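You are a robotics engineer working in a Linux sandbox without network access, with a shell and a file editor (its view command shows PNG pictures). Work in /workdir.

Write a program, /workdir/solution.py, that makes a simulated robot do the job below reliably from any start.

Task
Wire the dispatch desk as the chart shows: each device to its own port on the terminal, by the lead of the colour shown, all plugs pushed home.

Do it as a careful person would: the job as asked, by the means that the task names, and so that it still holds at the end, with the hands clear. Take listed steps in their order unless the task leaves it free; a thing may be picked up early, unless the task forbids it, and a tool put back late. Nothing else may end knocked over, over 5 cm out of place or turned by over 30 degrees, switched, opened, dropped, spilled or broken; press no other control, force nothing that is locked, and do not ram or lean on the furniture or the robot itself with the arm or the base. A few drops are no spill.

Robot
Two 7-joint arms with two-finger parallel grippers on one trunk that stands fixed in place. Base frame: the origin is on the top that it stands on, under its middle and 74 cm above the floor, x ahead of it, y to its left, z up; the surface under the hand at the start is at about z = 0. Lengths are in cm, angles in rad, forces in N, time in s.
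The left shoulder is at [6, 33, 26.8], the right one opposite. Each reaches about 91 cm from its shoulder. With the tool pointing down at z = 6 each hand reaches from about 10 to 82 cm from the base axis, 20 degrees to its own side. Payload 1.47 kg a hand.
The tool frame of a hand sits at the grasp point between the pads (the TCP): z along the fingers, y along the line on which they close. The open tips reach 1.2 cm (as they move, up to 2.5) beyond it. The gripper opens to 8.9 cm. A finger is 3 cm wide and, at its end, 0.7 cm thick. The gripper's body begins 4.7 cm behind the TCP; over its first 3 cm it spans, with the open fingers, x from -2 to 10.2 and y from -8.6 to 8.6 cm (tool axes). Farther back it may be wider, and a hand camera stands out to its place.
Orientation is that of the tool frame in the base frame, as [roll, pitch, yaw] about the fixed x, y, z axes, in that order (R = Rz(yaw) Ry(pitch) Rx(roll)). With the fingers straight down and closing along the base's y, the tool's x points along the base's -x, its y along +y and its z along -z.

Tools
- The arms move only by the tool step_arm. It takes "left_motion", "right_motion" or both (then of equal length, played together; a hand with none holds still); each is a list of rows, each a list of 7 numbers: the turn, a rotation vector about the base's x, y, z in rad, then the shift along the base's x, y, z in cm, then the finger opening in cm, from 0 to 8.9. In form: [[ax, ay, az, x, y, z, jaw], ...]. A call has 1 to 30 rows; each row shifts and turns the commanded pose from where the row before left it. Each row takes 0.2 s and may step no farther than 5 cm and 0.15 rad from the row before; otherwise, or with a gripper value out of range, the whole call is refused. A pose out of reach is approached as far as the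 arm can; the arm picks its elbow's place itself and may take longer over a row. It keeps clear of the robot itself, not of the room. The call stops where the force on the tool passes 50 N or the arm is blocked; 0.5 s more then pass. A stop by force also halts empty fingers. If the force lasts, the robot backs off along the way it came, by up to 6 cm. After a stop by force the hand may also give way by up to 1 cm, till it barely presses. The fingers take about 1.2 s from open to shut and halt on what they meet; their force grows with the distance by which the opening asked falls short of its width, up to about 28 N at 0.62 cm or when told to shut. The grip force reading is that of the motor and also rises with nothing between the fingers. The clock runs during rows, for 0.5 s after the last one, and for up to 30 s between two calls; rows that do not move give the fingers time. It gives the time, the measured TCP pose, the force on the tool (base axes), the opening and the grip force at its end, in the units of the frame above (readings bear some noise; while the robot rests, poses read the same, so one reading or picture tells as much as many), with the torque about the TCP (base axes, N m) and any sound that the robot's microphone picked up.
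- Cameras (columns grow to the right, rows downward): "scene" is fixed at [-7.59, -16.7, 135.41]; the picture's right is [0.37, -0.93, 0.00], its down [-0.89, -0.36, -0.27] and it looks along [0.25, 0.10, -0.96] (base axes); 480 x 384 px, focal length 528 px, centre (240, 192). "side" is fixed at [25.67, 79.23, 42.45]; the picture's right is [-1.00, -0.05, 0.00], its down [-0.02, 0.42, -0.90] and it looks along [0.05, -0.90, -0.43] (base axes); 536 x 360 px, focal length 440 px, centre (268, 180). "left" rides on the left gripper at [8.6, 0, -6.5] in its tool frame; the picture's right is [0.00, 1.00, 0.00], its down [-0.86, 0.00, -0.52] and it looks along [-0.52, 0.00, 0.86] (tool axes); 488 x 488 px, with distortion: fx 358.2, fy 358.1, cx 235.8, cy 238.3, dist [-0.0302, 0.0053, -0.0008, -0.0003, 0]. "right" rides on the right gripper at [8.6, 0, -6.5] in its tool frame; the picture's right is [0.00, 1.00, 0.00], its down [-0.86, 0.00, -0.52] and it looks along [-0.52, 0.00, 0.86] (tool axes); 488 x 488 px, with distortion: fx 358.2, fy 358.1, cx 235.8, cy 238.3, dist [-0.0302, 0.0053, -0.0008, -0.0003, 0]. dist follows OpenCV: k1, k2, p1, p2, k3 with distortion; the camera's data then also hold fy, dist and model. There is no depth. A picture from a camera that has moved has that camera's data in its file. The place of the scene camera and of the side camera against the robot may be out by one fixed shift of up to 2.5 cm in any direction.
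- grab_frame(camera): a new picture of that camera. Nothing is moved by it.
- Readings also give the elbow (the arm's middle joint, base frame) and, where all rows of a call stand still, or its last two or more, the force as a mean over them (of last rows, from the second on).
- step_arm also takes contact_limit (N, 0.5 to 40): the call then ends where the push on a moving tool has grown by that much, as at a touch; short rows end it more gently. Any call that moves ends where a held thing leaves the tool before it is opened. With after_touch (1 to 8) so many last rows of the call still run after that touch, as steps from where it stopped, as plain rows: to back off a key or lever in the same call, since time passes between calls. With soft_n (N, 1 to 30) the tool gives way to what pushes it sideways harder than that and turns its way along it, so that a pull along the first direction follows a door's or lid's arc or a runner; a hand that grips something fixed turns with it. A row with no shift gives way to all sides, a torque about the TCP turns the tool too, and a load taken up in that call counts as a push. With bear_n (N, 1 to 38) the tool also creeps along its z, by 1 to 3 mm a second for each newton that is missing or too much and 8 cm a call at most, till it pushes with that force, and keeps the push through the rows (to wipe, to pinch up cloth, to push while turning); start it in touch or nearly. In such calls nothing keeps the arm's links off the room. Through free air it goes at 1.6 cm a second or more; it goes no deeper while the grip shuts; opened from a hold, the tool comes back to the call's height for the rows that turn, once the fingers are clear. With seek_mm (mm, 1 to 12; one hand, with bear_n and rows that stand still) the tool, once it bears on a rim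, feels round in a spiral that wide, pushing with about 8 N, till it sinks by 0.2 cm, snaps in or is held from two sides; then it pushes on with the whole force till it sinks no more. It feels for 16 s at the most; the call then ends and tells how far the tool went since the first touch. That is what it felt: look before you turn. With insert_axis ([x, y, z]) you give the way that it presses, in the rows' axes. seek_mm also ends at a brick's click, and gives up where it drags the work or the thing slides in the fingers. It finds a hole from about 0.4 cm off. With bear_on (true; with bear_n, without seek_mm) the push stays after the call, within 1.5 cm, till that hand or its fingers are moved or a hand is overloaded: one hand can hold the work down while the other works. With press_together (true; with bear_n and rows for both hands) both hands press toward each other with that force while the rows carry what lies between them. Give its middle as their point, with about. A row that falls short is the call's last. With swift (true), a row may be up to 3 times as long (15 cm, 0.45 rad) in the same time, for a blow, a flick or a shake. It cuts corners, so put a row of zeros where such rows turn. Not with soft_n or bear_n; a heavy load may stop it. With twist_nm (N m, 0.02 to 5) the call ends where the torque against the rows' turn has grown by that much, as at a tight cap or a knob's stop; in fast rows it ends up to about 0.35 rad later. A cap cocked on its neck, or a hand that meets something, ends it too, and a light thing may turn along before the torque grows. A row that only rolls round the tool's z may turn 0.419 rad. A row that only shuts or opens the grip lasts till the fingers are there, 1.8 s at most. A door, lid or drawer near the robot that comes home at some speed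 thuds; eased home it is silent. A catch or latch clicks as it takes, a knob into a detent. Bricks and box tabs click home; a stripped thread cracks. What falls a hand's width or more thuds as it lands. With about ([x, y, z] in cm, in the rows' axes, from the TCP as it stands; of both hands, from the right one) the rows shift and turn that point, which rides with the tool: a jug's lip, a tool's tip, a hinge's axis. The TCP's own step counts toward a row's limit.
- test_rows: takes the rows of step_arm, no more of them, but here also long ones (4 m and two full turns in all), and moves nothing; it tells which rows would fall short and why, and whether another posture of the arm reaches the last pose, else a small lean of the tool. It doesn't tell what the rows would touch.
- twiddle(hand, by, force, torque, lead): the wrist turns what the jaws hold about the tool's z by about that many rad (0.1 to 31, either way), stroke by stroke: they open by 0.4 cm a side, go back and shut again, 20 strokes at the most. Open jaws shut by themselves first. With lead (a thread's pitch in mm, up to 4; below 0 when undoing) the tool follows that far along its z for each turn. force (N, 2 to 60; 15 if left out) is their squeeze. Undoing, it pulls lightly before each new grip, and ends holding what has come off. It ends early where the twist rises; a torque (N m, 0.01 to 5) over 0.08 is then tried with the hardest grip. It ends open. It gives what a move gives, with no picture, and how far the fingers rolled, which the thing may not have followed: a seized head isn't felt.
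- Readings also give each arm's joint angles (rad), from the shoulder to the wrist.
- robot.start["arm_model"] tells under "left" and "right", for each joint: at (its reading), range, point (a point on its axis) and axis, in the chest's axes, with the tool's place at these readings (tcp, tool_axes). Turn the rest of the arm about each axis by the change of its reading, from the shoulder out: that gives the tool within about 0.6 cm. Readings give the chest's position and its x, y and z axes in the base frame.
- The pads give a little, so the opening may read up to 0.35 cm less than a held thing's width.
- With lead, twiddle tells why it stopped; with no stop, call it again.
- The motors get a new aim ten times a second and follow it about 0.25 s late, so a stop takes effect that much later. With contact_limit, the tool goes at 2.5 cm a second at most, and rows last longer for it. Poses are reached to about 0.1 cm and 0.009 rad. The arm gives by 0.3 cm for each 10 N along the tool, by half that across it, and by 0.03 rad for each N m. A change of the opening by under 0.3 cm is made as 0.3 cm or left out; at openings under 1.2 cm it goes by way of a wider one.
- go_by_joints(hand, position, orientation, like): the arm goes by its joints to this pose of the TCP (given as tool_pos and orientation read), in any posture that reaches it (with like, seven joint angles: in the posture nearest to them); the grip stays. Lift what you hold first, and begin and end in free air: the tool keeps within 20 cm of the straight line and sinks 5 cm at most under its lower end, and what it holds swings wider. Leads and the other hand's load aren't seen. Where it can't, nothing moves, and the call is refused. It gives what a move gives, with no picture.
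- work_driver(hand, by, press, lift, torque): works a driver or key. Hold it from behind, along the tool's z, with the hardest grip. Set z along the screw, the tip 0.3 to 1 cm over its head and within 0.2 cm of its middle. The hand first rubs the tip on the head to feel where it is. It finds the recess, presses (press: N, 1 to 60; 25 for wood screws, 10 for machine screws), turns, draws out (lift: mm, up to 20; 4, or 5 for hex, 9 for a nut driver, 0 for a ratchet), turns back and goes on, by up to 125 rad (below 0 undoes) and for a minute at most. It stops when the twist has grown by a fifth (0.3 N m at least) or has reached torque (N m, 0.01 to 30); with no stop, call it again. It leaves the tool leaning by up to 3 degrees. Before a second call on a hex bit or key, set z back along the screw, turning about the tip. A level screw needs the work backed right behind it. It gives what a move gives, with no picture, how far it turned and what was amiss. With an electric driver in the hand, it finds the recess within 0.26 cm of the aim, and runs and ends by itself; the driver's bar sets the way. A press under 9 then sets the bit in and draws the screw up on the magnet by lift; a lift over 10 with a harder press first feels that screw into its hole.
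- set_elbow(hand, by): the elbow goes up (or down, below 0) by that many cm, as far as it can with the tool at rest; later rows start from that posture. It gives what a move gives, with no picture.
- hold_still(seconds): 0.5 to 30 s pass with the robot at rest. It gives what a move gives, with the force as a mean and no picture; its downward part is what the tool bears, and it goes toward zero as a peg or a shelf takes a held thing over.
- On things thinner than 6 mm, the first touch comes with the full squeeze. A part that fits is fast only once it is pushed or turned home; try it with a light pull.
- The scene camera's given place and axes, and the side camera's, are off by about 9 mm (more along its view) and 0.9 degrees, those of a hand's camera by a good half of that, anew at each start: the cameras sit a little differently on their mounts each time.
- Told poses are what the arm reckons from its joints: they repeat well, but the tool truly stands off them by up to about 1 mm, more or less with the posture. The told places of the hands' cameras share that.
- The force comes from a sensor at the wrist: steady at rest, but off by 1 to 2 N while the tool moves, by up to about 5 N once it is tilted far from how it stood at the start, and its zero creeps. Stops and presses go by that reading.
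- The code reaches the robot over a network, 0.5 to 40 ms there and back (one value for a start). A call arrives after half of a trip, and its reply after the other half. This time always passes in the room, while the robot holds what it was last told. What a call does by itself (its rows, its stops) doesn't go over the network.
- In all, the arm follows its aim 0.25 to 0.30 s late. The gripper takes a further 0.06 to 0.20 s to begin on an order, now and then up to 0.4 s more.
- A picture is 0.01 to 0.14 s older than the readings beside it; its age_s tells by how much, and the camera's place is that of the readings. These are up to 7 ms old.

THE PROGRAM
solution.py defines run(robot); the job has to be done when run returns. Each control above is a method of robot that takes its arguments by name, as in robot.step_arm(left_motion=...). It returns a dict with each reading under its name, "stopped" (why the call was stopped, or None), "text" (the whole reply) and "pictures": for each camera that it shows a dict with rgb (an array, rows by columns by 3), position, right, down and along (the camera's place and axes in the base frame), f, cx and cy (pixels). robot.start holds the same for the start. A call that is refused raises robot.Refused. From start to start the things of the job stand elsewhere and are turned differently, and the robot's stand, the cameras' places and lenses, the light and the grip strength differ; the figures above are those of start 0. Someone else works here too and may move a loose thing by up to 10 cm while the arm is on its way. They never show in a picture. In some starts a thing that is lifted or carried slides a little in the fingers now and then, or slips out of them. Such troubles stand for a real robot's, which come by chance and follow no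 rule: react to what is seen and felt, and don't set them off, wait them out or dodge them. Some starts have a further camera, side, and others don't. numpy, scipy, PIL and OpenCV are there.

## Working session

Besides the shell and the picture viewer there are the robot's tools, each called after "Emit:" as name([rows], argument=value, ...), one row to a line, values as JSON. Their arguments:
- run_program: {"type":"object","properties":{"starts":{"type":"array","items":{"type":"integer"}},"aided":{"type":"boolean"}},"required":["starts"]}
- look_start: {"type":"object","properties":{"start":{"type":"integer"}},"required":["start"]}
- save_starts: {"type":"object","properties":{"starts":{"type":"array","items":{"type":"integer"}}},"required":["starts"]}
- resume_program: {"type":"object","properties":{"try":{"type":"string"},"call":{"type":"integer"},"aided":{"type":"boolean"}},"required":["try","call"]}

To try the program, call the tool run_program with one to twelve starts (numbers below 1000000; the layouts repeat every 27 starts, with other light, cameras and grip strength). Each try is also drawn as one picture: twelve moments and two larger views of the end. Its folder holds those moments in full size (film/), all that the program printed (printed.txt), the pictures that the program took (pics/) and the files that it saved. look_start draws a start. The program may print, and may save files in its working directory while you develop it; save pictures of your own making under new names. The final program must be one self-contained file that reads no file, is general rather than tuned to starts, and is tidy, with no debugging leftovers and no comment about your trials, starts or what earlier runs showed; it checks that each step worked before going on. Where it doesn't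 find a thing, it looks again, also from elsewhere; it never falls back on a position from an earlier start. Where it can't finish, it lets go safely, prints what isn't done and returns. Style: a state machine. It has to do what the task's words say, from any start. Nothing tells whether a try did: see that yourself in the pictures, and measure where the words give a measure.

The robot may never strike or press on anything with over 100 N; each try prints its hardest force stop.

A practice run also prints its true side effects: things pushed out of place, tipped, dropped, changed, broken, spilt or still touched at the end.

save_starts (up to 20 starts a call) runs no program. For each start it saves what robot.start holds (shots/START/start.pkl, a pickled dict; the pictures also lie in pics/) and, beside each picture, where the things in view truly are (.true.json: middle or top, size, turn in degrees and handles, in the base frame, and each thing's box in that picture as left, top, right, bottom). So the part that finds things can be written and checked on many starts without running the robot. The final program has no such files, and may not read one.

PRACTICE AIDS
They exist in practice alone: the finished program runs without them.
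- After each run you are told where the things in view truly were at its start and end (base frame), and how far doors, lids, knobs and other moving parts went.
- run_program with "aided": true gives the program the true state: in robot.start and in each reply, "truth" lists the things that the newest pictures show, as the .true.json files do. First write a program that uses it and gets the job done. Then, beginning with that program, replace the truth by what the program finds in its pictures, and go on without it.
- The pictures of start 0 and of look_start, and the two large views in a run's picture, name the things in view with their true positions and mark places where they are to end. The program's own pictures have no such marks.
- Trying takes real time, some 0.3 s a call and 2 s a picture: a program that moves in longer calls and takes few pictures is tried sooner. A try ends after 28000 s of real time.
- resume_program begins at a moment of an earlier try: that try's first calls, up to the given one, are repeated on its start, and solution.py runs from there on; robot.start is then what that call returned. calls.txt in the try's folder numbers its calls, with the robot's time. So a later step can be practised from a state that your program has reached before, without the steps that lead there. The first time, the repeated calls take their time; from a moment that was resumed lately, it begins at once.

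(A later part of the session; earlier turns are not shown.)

View /workdir/dev/v/m.png

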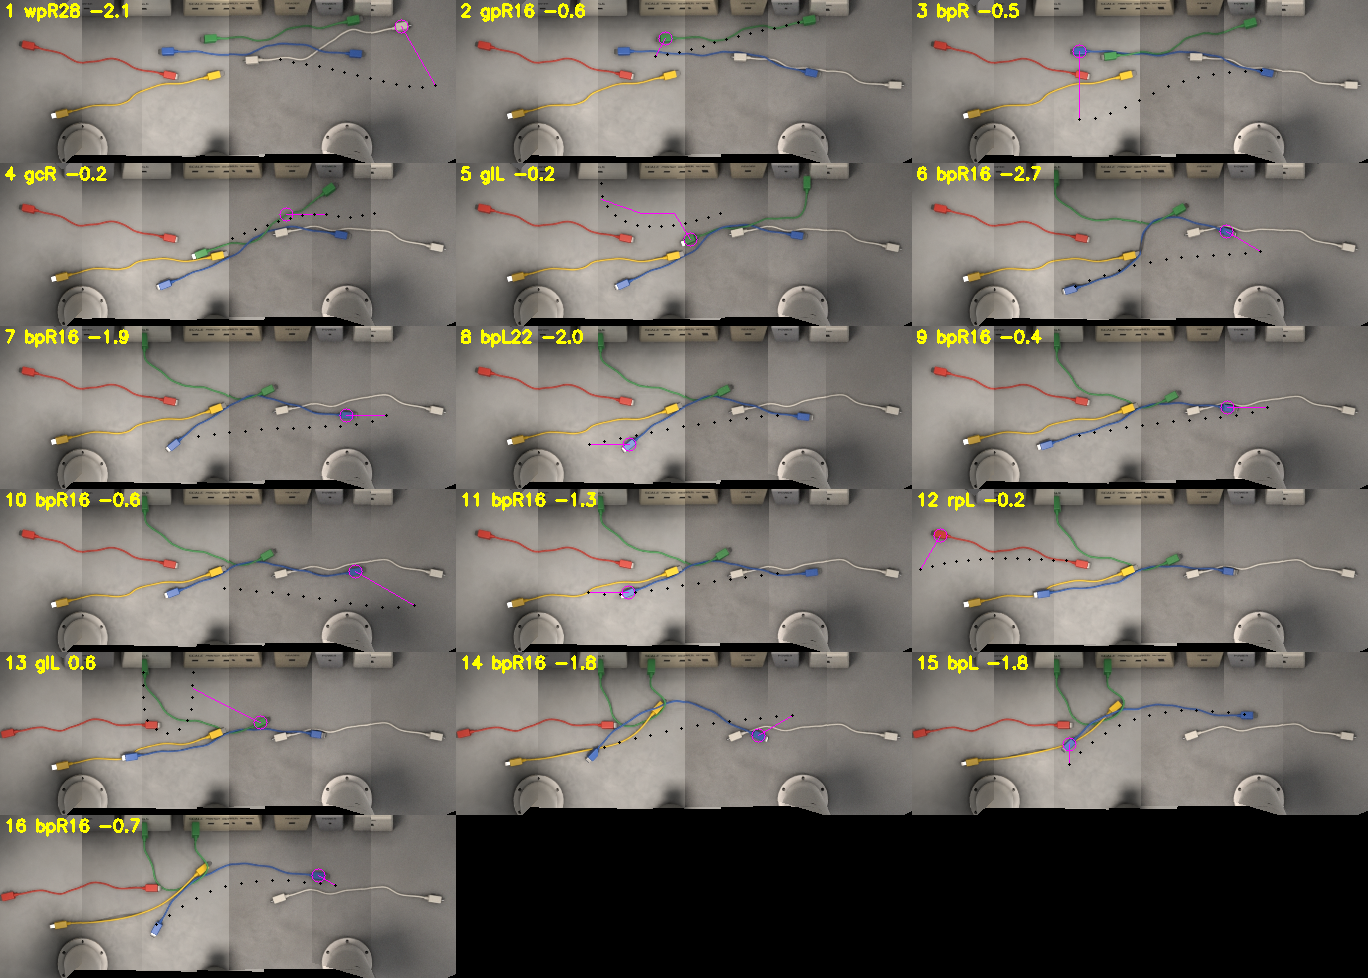

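```bash
cd /workdir; cat runs/0{14,21}*/log.txt | grep "^        \[" | tr -d "[]" | sed "s/', '/\n/g; s/\", '/\n/g; s/', \"/\n/g" | sed "s/[0-9.-]\+/N/g; s/^ *//; s/['\"]//g; s/left\|right/H/g" | cut -c1-110 | sort | uniq -c | sort -rn | head -40; grep -B4 -A1 "leant\|left the\|slip" runs/0{14,21}*/log.txt | sed "s/ q\[[^]]*\]//" | cut -c6-210 | head -50
```

```text
   2558 stops so far: N, the hardest at N N
    748 head pan, tilt: N, N
    241 stopped in row N (H hand): the force on the tool changed by as much as was asked; the commanded pose now lies 
    167 the H tool went since the first touch: N, N, N
    147 stopped in row N (H hand): it sank and bears again, or is held from two sides; the commanded pose is now the m
    142 heard: snap
    108 stops so far: N
     10 stopped in row N (H hand): the force on the tool passed its limit at N N (the readings are from after the stop
      9 stopped in row N (H hand): the held thing H the tool; the commanded pose is now the measured one
      3 H hand out of reach, approached as far as the arm can: row N (row N: the arm would meet the robots body; short
      2 heard: thud, thud
      2 H hand out of reach, approached as far as the arm can: row N (row N: the arm would meet the other arm; short b
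      1 the H upper arm leant on something, up to N N
      1 stopped in row N (H hand): the arm was blocked (arm near the other arm); the commanded pose is now the measure
      1 heard: thud
014_start15/log.txt-   #66 [90.1] r [32.74, 4.72, 2.95] h-80.8 l0.1 r16.2 F[-0.4, -0.5, 0.7] w2.6 {'contact_limit': 4}  (5s)
014_start15/log.txt-   #67 [91.2] r [32.74, 4.72, 2.96] h-80.8 l0.1 r16.2 F[-0.2, -0.3, 1.0] w1.92   (2s)
014_start15/log.txt-   #68 [92.2] r [32.74, 4.72, 2.96] h-80.8 l0.1 r16.2 F[-0.3, -0.3, 1.3] w1.92   (2s)
014_start15/log.txt-== carry
014_start15/log.txt:   #69 [94.1] r [32.73, 4.8, 6.69] h-80.8 l-0.0 r16.2 F[-0.2, -0.4, 0.6] w0.0 {'contact_limit': 6} stopped in row 8 (right hand): the held thing left the tool; the commanded pose is now
014_start15/log.txt:        ['stopped in row 8 (right hand): the held thing left the tool; the commanded pose is now the measured one']
014_start15/log.txt-== release

014_start16/log.txt-   fit blue q0.83 [35.89 20.71  0.94] d [ 0.12 -0.03  0.02] [ 0.3  -1.13  0.37]
014_start16/log.txt-== grip
014_start16/log.txt-   #115 [163.8] r [34.74, 20.9, 3.14] h-98.4 l-0.1 r28.1 F[-0.1, 0.1, 0.1] w2.55 {'contact_limit': 4}  (4s)
014_start16/log.txt-        ['stops so far: 1, the hardest at 50 N']
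014_start16/log.txt:   #116 [165.5] r [34.73, 21.11, 3.77] h-98.5 l-0.3 r28.3 F[0.1, -0.4, 1.3] w0.0  stopped in row 1 (right hand): the held thing left the tool; the commanded pose is now the measured one
014_start16/log.txt:        ['stops so far: 1, the hardest at 50 N', 'stopped in row 1 (right hand): the held thing left the tool; the commanded pose is now the measured one']
014_start16/log.txt-   #117 [166.5] r [34.71, 21.11, 3.76] h-98.5 l-0.3 r28.3 F[-0.2, -0.7, 1.6] w0.0   (2s)

014_start30/log.txt-   pic p077_right_approach
014_start30/log.txt-   fit blue q0.81 [35.76 26.09  0.88] d [ 0.03 -0.    0.03] [ 0.34  0.85 -1.18]
014_start30/log.txt-== grip
014_start30/log.txt-   #270 [456.1] r [34.64, 26.23, 3.16] h-95.6 l0.0 r28.0 F[0.8, -0.1, -0.3] w2.63 {'contact_limit': 4}  (7s)
014_start30/log.txt:   #271 [457.8] r [34.6, 26.44, 3.76] h-95.7 l-0.2 r28.2 F[0.7, -1.0, 1.1] w0.0  stopped in row 1 (right hand): the held thing left the tool; the commanded pose is now the measured one 
014_start30/log.txt:        ['stopped in row 1 (right hand): the held thing left the tool; the commanded pose is now the measured one']
014_start30/log.txt-   #272 [458.7] r [34.59, 26.45, 3.75] h-95.7 l-0.2 r28.2 F[0.6, -1.3, 1.2] w0.0   (3s)

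014_start30/log.txt-   pic p193_left_approach
014_start30/log.txt-   fit blue q0.97 [ 18.76 -21.78   0.92] d [-0.22  0.08  0.09] [ 3.7   2.71 -0.14]
014_start30/log.txt-== grip
014_start30/log.txt-   #672 [1072.7] l [19.81, -22.15, 3.15] h-114.9 l0.2 r-28.0 F[0.8, -0.8, 0.1] w2.56 {'contact_limit': 4}  (6s)
014_start30/log.txt:   #673 [1074.5] l [20.05, -22.33, 3.77] h-114.9 l0.1 r-28.0 F[0.2, -0.8, 2.0] w0.0  stopped in row 1 (left hand): the held thing left the tool; the commanded pose is now the measured o
014_start30/log.txt:        ['stopped in row 1 (left hand): the held thing left the tool; the commanded pose is now the measured one']
014_start30/log.txt-   #674 [1075.5] l [20.05, -22.32, 3.78] h-114.8 l0.2 r-27.9 F[0.6, -1.2, 2.2] w0.0   (2s)

014_start36/log.txt-   pic p111_right_approach
014_start36/log.txt-   fit blue q1.00 [31.44 19.33  0.81] d [-0.07 -0.09  0.28] [-0.29  1.13 -0.16]
014_start36/log.txt-== grip
014_start36/log.txt-   #386 [674.2] r [30.55, 19.97, 3.11] h-34.0 l12.1 r-0.3 F[0.8, -0.1, 0.8] w2.59 {'contact_limit': 4}  (7s)
014_start36/log.txt:   #387 [675.7] r [30.57, 19.98, 3.15] h-33.9 l11.8 r0.1 F[1.4, 0.5, 0.7] w1.68  stopped in row 1 (right hand): the held thing left the tool; the commanded pose is now the measured one 
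014_start36/log.txt:        ['stopped in row 1 (right hand): the held thing left the tool; the commanded pose is now the measured one']
014_start36/log.txt:   #388 [677.1] r [30.56, 20.0, 3.16] h-33.9 l11.8 r-0.0 F[0.9, 0.5, 0.1] w1.68  stopped in row 2 (right hand): the held thing left the tool; the commanded pose is now the measured one 
014_start36/log.txt:        ['stopped in row 2 (right hand): the held thing left the tool; the commanded pose is now the measured one']
014_start36/log.txt-== carry

014_start38/log.txt-   pic p024_right_approach
014_start38/log.txt-   fit blue q0.79 [35.26  9.31  0.88] d [ 0.05 -0.08  0.07] [ 0.68 -1.42  0.12]
014_start38/log.txt-== grip
014_start38/log.txt-   #66 [90.0] r [34.17, 9.31, 3.17] h-94.5 l-0.1 r27.9 F[-0.4, -0.4, 0.1] w2.61 {'contact_limit': 4}  (6s)
014_start38/log.txt:   #67 [91.7] r [34.22, 9.59, 3.8] h-94.5 l-0.5 r28.3 F[-0.5, -0.9, 1.7] w0.0  stopped in row 1 (right hand): the held thing left the tool; the commanded pose is now the measured one (5
014_start38/log.txt:        ['stopped in row 1 (right hand): the held thing left the tool; the commanded pose is now the measured one']
014_start38/log.txt-   #68 [92.7] r [34.22, 9.59, 3.8] h-94.5 l-0.5 r28.3 F[-0.2, -1.0, 1.9] w0.0   (2s)
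```

```bash
cd /workdir; python3 dev/seq.py 021_start23 17 30 3 0.25; cp dev/v/m.png dev/v/a.png; python3 dev/seq.py 021_start22 1 20 3 0.25; grep MOVE runs/021_start22/log.txt | sed 's/ style.*//' | cut -c1-150 | head -18; grep -B12 -A3 "leant on" runs/021_start23/log.txt | grep -v "pic p" | cut -c1-200; grep refused runs/021_start22/log.txt | awk '{k=$2$3$4$5$6; if(!(k in s)){s[k]=1; print}}' | sed 's/short: row[0-9, ]*/short/' | cut -c1-330
```

```text
   MOVE 1 bpL28 cost -1.47 way [[36.0, 46.0, 271.0], [27.0, 51.0, 242.0]]
   MOVE 2 bpL cost -1.74 way [[28.0, 51.0, 92.0], [13.0, 60.0, 92.0]]
   MOVE 3 bpL cost -0.90 way [[13.0, 59.0, 103.0], [18.0, 68.0, 74.0]]
   MOVE 4 wIL cost -0.92 way [[25.0, 14.0, 93.0], [18.0, 14.0, 93.0], [18.0, 14.0, 56.0], [33.0, 14.0, 0.0]]
   MOVE 5 wIR cost -0.95 way [[23.0, -16.0, -87.0], [26.0, -14.0, -58.0], [30.0, -11.0, -29.0], [33.0, -9.0, 0.0]]
   MOVE 7 ypL cost -0.90 way [[26.0, 71.0, 102.0], [17.0, 86.0, 102.0]]
   MOVE 8 bIR cost -2.00 way [[32.0, 25.0, -74.0], [32.0, 24.0, -49.0], [33.0, 23.0, -25.0], [33.0, 22.0, 0.0]]
   MOVE 9 bIL cost -2.04 way [[21.0, 62.0, 113.0], [25.0, 59.0, 75.0], [29.0, 55.0, 38.0], [33.0, 52.0, 0.0]]
   MOVE 11 ycL cost -1.04 way [[22.0, 63.0, 103.0], [8.0, 55.0, 103.0]]
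   MOVE 13 rpL cost -1.81 way [[28.0, 61.0, 228.0], [19.0, 75.0, 228.0]]
   MOVE 14 gIL cost -0.72 way [[15.0, 16.0, 80.0], [30.0, 20.0, 80.0], [30.0, 27.0, 48.0], [33.0, 37.0, 0.0]]
   MOVE 15 gIR cost -0.99 way [[19.0, 11.0, -98.0], [30.0, 13.0, -98.0], [30.0, 17.0, -59.0], [33.0, 25.0, 0.0]]
   MOVE 16 ycL cost -0.66 way [[6.0, 64.0, 111.0], [1.0, 55.0, 140.0]]
   MOVE 17 ycL cost -0.72 way [[7.0, 71.0, 101.0], [-1.0, 66.0, 130.0]]
   MOVE 18 ycL cost -0.96 way [[2.0, 72.0, 125.0], [-3.0, 63.0, 154.0]]
   MOVE 19 ycL cost -0.39 way [[3.0, 61.0, 159.0], [8.0, 69.0, 187.0]]
   MOVE 20 ypL cost -0.63 way [[17.0, 57.0, 121.0], [22.0, 48.0, 150.0]]
   MOVE 21 rpL cost 2.26 way [[20.0, 77.0, 256.0], [11.0, 82.0, 227.0]]
   #310 [456.6] r [17.83, 9.92, 2.88] h-69.0 l-0.1 r-16.0 F[-0.5, -1.3, 3.6] w1.91 q[1.1, 0.4, 0.1, 2.2, 0.2, 0.8, -0.9]   (2s)
== carry
   #311 [462.4] r [17.5, 20.24, 4.85] h-98.4 l-0.0 r-16.0 F[0.2, -0.4, -0.1] w1.89 q[1.2, 0.5, 0.1, 1.9, 0.3, 0.8, -0.4] {'contact_limit': 6}  (40s)
== put_down
   #312 [464.2] r [17.46, 20.25, 3.28] h-98.3 l-0.1 r-16.1 F[-0.8, -0.2, 1.6] w1.89 q[1.2, 0.6, 0.1, 1.9, 0.3, 0.8, -0.4] {'contact_limit': 4} stopped in row 5 (right hand): the force on the tool chan
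        ["stopped in row 5 (right hand): the force on the tool changed by as much as was asked; the commanded pose now lies on the row's line, as far along as the tool got"]
== release
   #313 [465.7] r [17.49, 20.24, 3.2] h-98.4 l-0.0 r-16.1 F[-0.4, -0.2, -0.1] w2.37 q[1.2, 0.6, 0.1, 1.9, 0.3, 0.8, -0.4]   (8s)
   #314 [466.5] r [17.49, 20.25, 3.21] h-98.3 l-0.1 r-16.1 F[-0.5, -0.2, 0.0] w2.37 q[1.2, 0.6, 0.1, 1.9, 0.3, 0.8, -0.4]   (3s)
   #315 [468.2] r [17.46, 20.23, 10.29] h-98.3 l-0.1 r-16.1 F[0.0, -0.2, -0.4] w2.37 q[1.2, 0.4, 0.1, 1.9, 0.3, 0.9, -0.4]   (5s)
== look
   #316 [469.3] r [17.76, 20.44, 15.09] h-98.2 l-1.1 r-15.8 F[0.7, -0.4, 0.5] w8.49 q[1.2, 0.4, 0.1, 1.8, 0.3, 1.0, -0.3]  stopped in row 3 (left hand): the arm was blocked (arm near the other arm); t
        ['the left upper arm leant on something, up to 5 N', 'stops so far: 1', 'stopped in row 3 (left hand): the arm was blocked (arm near the other arm); the commanded pose is now the measured one'
   #317 [472.5] go_by_jointsr [24.97, -16.54, 26.98] h-0.0 l-19.8 r0.1 F[-0.1, -0.1, -0.5] w8.88 q[0.9, -0.6, -0.3, 2.4, 0.1, 1.6, -2.5] {'hand': 'right', 'position': [25.00490470975152, -16.493749435
        ['stops so far: 1']
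   #318 [474.7] go_by_jointsl [24.96, 9.51, 27.03] h0.0 l-19.9 r-0.0 F[-0.5, 0.7, -0.9] w8.88 q[0.9, -0.4, -0.2, 2.3, 0.2, 1.5, -2.4] {'hand': 'left', 'position': [25.00490470975152, 9.506250564607118
   refused right [[31, -25, 27, -19, -15, 0], [36, -18, 26, -31, -11, 0], [39, -9, 26, -43, -6, 0], [40, 1, 26, -55, -2, 0], [39, 12, 26, -67, 3, 0], [34, 23, 25, -79, 7, 0], [27, 33, 25, -91, 12, 0]] right hand would fall short(row 17: the arm is stretched; short by 4.3 cm and 0.07 rad; no clear posture reaches the last pose fr
   refused left [[17, 28, 3, 66, 0, 22], [17, 28, 5, 66, 0, 22], [22, 19, 5, 38, 0, 22], [22, 19, 3, 38, 0, 22]] left hand would fall short(row 2: the arm would meet the robot's body; short by 2.6 cm and 0.0 rad; another posture of the arm reaches the last pose)
   refused right [[30, -25, 27, -19, -17, -4], [34, -18, 26, -31, -14, -8], [35, -10, 26, -42, -11, -12], [35, 0, 26, -54, -9, -16], [32, 10, 26, -66, -6, -20], [26, 19, 25, -77, -3, -24], [17, 28, 25, -89, 0, -28]] right hand would fall short(row 17: the arm would meet the other arm; short by 2.0 cm and 0.035 rad; no clear post
```

View /workdir/dev/v/a.png

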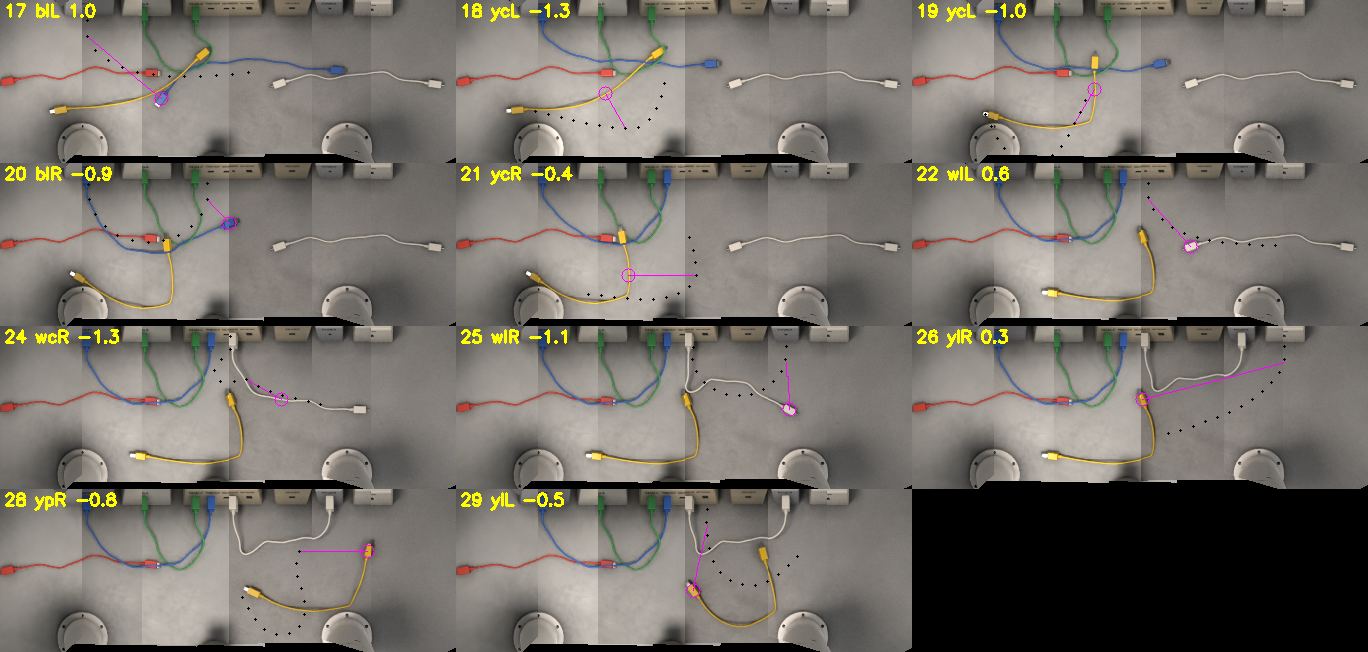

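View /workdir/dev/v/m.png

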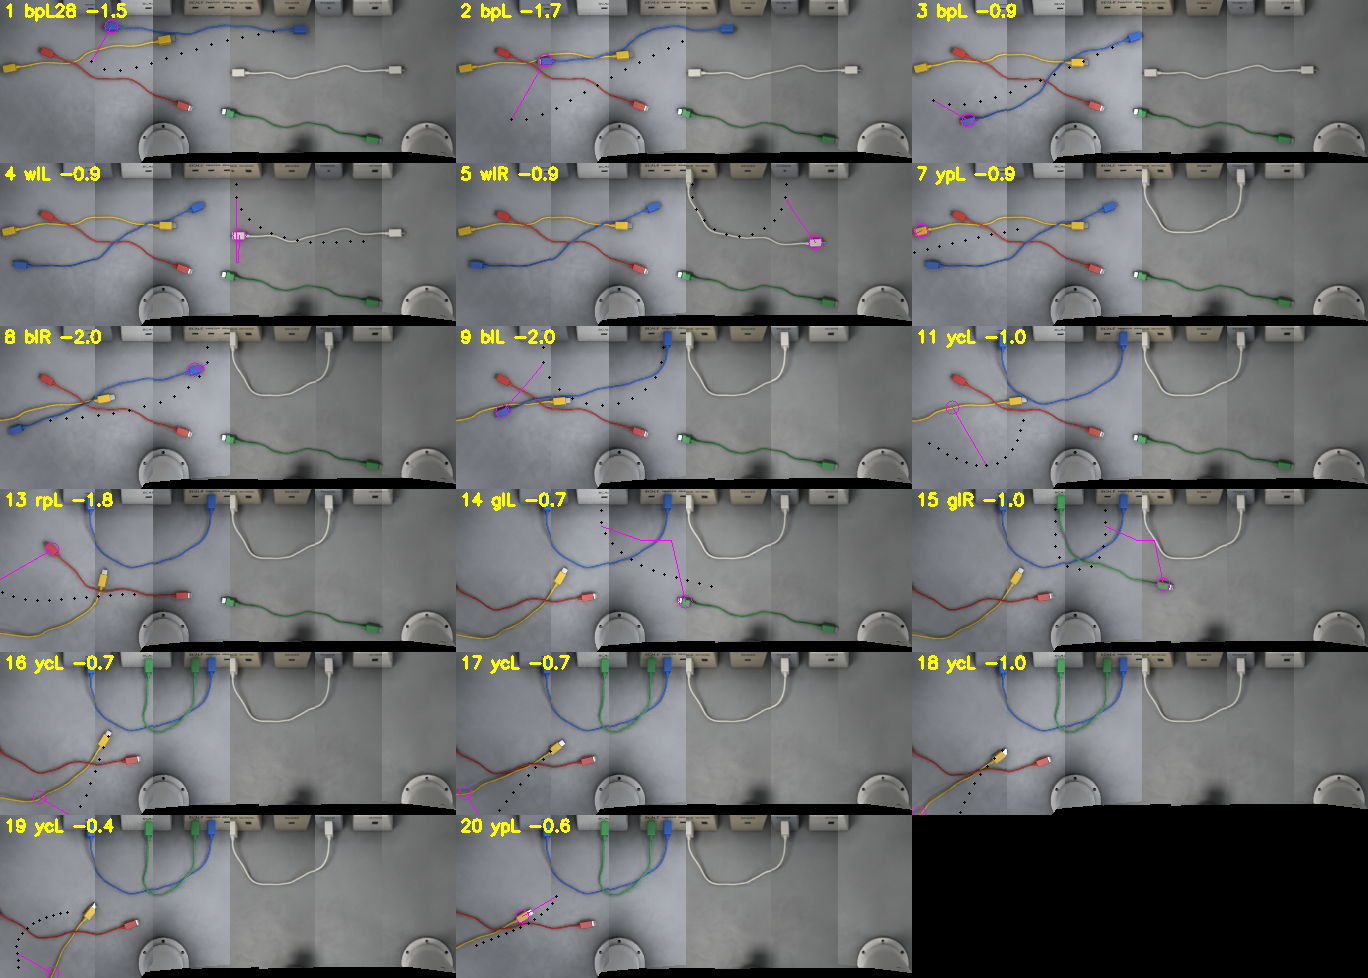

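```bash
cd /workdir; cat dev/ed.py; cat dev/t_plan.py dev/mock.sh; grep -n "self.nodes\|\.nodes" src/*.py dev/t_*.py | wc -l
```

```text
def sub(path, *pairs):
    path='/workdir/'+path; s=open(path).read()
    for a,b in pairs:
        if isinstance(a,tuple):
            i=s.index(a[0]); j=s.index(a[1],i) if a[1] else len(s); s=s[:i]+b+s[j:]
        else:
            assert a in s,(path,a); s=s.replace(a,b)
    open(path,'w').write(s)
import sys,time; sys.path.insert(0,'dev')
from data import *
S=lib(); np.set_printoptions(precision=1,suppress=True,linewidth=200)
LAY=pickle.load(open('dev/lay.pkl','rb'))
def plot(row,leads,mv=None,res=0.3):
    im=np.full((int(44/res),int(130/res),3),90,np.uint8); px=lambda p:(int((row.middle+65-p[1])/res),int((43-p[0])/res))
    cv2.rectangle(im,px((39,row.span[1])),px((43,row.span[0])),(160,160,160),-1)
    for f,r in S.FEET: cv2.circle(im,px(f),int(r/res),(200,200,200),1)
    for l in sorted(leads,key=lambda l:-len(l.under)):
        cv2.polylines(im,[np.array([px(p) for p in l.path])],False,COL[l.colour],1,cv2.LINE_AA)
        for p in l.plugs: cv2.line(im,px(p.centre-1.2*p.axes[:,0]),px(p.centre+1.2*p.axes[:,0]),COL[l.colour],4)
    if mv is not None:
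        cv2.polylines(im,[np.array([px(p) for p in mv.way])],False,(255,0,255),1)
        cv2.polylines(im,[np.array([px(p) for p in mv.shape])],False,(0,0,0),1)
    return im
def apply(row,leads,mv):
    l=mv.lead; sh=mv.shape.copy(); plugs=[]
    for e in (0,1):
        d=sh[0]-sh[1] if e==0 else sh[-1]-sh[-2]
        p=l.plugs[e] if l.plugs[e].socket else S.Plug(np.r_[sh[-e],0.8],S.spin('z',np.arctan2(d[1],d[0])),1.0)
        if mv.socket is row.of(l.colour)[e]:
            p=S.seated_plug(mv.socket); w=np.clip(1-np.abs(np.arange(13)-12*e)/7,0,1); sh+=w[:,None]*(p.centre[:2]-sh[-e])
        plugs.append(p)
    path=S.resampled(sh,0.25); run=.25*np.arange(len(path)); h=np.full(len(path),.2)
    for p,d in zip(plugs,(run,run[::-1])): h=np.maximum(h,p.centre[2]*np.exp(-(d/10)**2))
    l.plugs=plugs; l.path=np.c_[path,h]
    for o in leads:
        if o is l: continue
        cross=S.cKDTree(o.path[:,:2]).query(path)[0].min()<0.4
        if not cross: l.under.discard(o.colour); o.under.discard(l.colour)
        elif o.colour not in l.under: o.under.add(l.colour)
def buried(leads):
    n=''
    for l in leads:
        for o in leads:
            if l.loose_ends and o.seated_ends and o.colour in l.under:
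                c=l.path[S.cKDTree(o.path[:,:2]).query(l.path[:,:2])[0]<0.5]
                if len(c): n+='*' if c[:,0].max()>28 else '.'
    return n
if __name__=='__main__':
    ims=[]; tot=bur=0
    for i in map(int,sys.argv[1:]):
        row,leads=LAY[i]; out=[]; t=time.time(); sb=[]
        for k in range(24):
            ms=S.Planner(row,leads,sb).moves()
            if not ms: break
            m=ms[0]; ims.append(plot(row,leads,m)); apply(row,leads,m); b=buried(leads); tot+=1; bur+=b.count('*')
            if not m.socket: sb.append(S.Setback(m,0.2,False))
            out.append(f"{m.lead.colour[0]}{'I' if m.socket else 'p' if m.plug else 'c'}{abs(round(np.degrees(m.style.get('roll',0)))) or ''}{'(%.1f)'%m.cost if m.cost>0.3 else ''}{b}")
        ims.append(plot(row,leads)); print(i,' '.join(out),'%.0fs'%(time.time()-t),flush=True)
    print('moves',tot,'buried',bur)
    montage(ims[:40],4,1.0,'dev/v/m.png',labels=range(99))
export OMP_NUM_THREADS=1 OPENBLAS_NUM_THREADS=1; cd /workdir; (python3 dev/t_plan.py 0 1 2 3 4 5 6 7 8 > /tmp/a.txt 2>&1 &  python3 dev/t_plan.py 9 10 11 12 13 14 15 16 17 > /tmp/b.txt 2>&1; wait); cat /tmp/a.txt /tmp/b.txt
8
```

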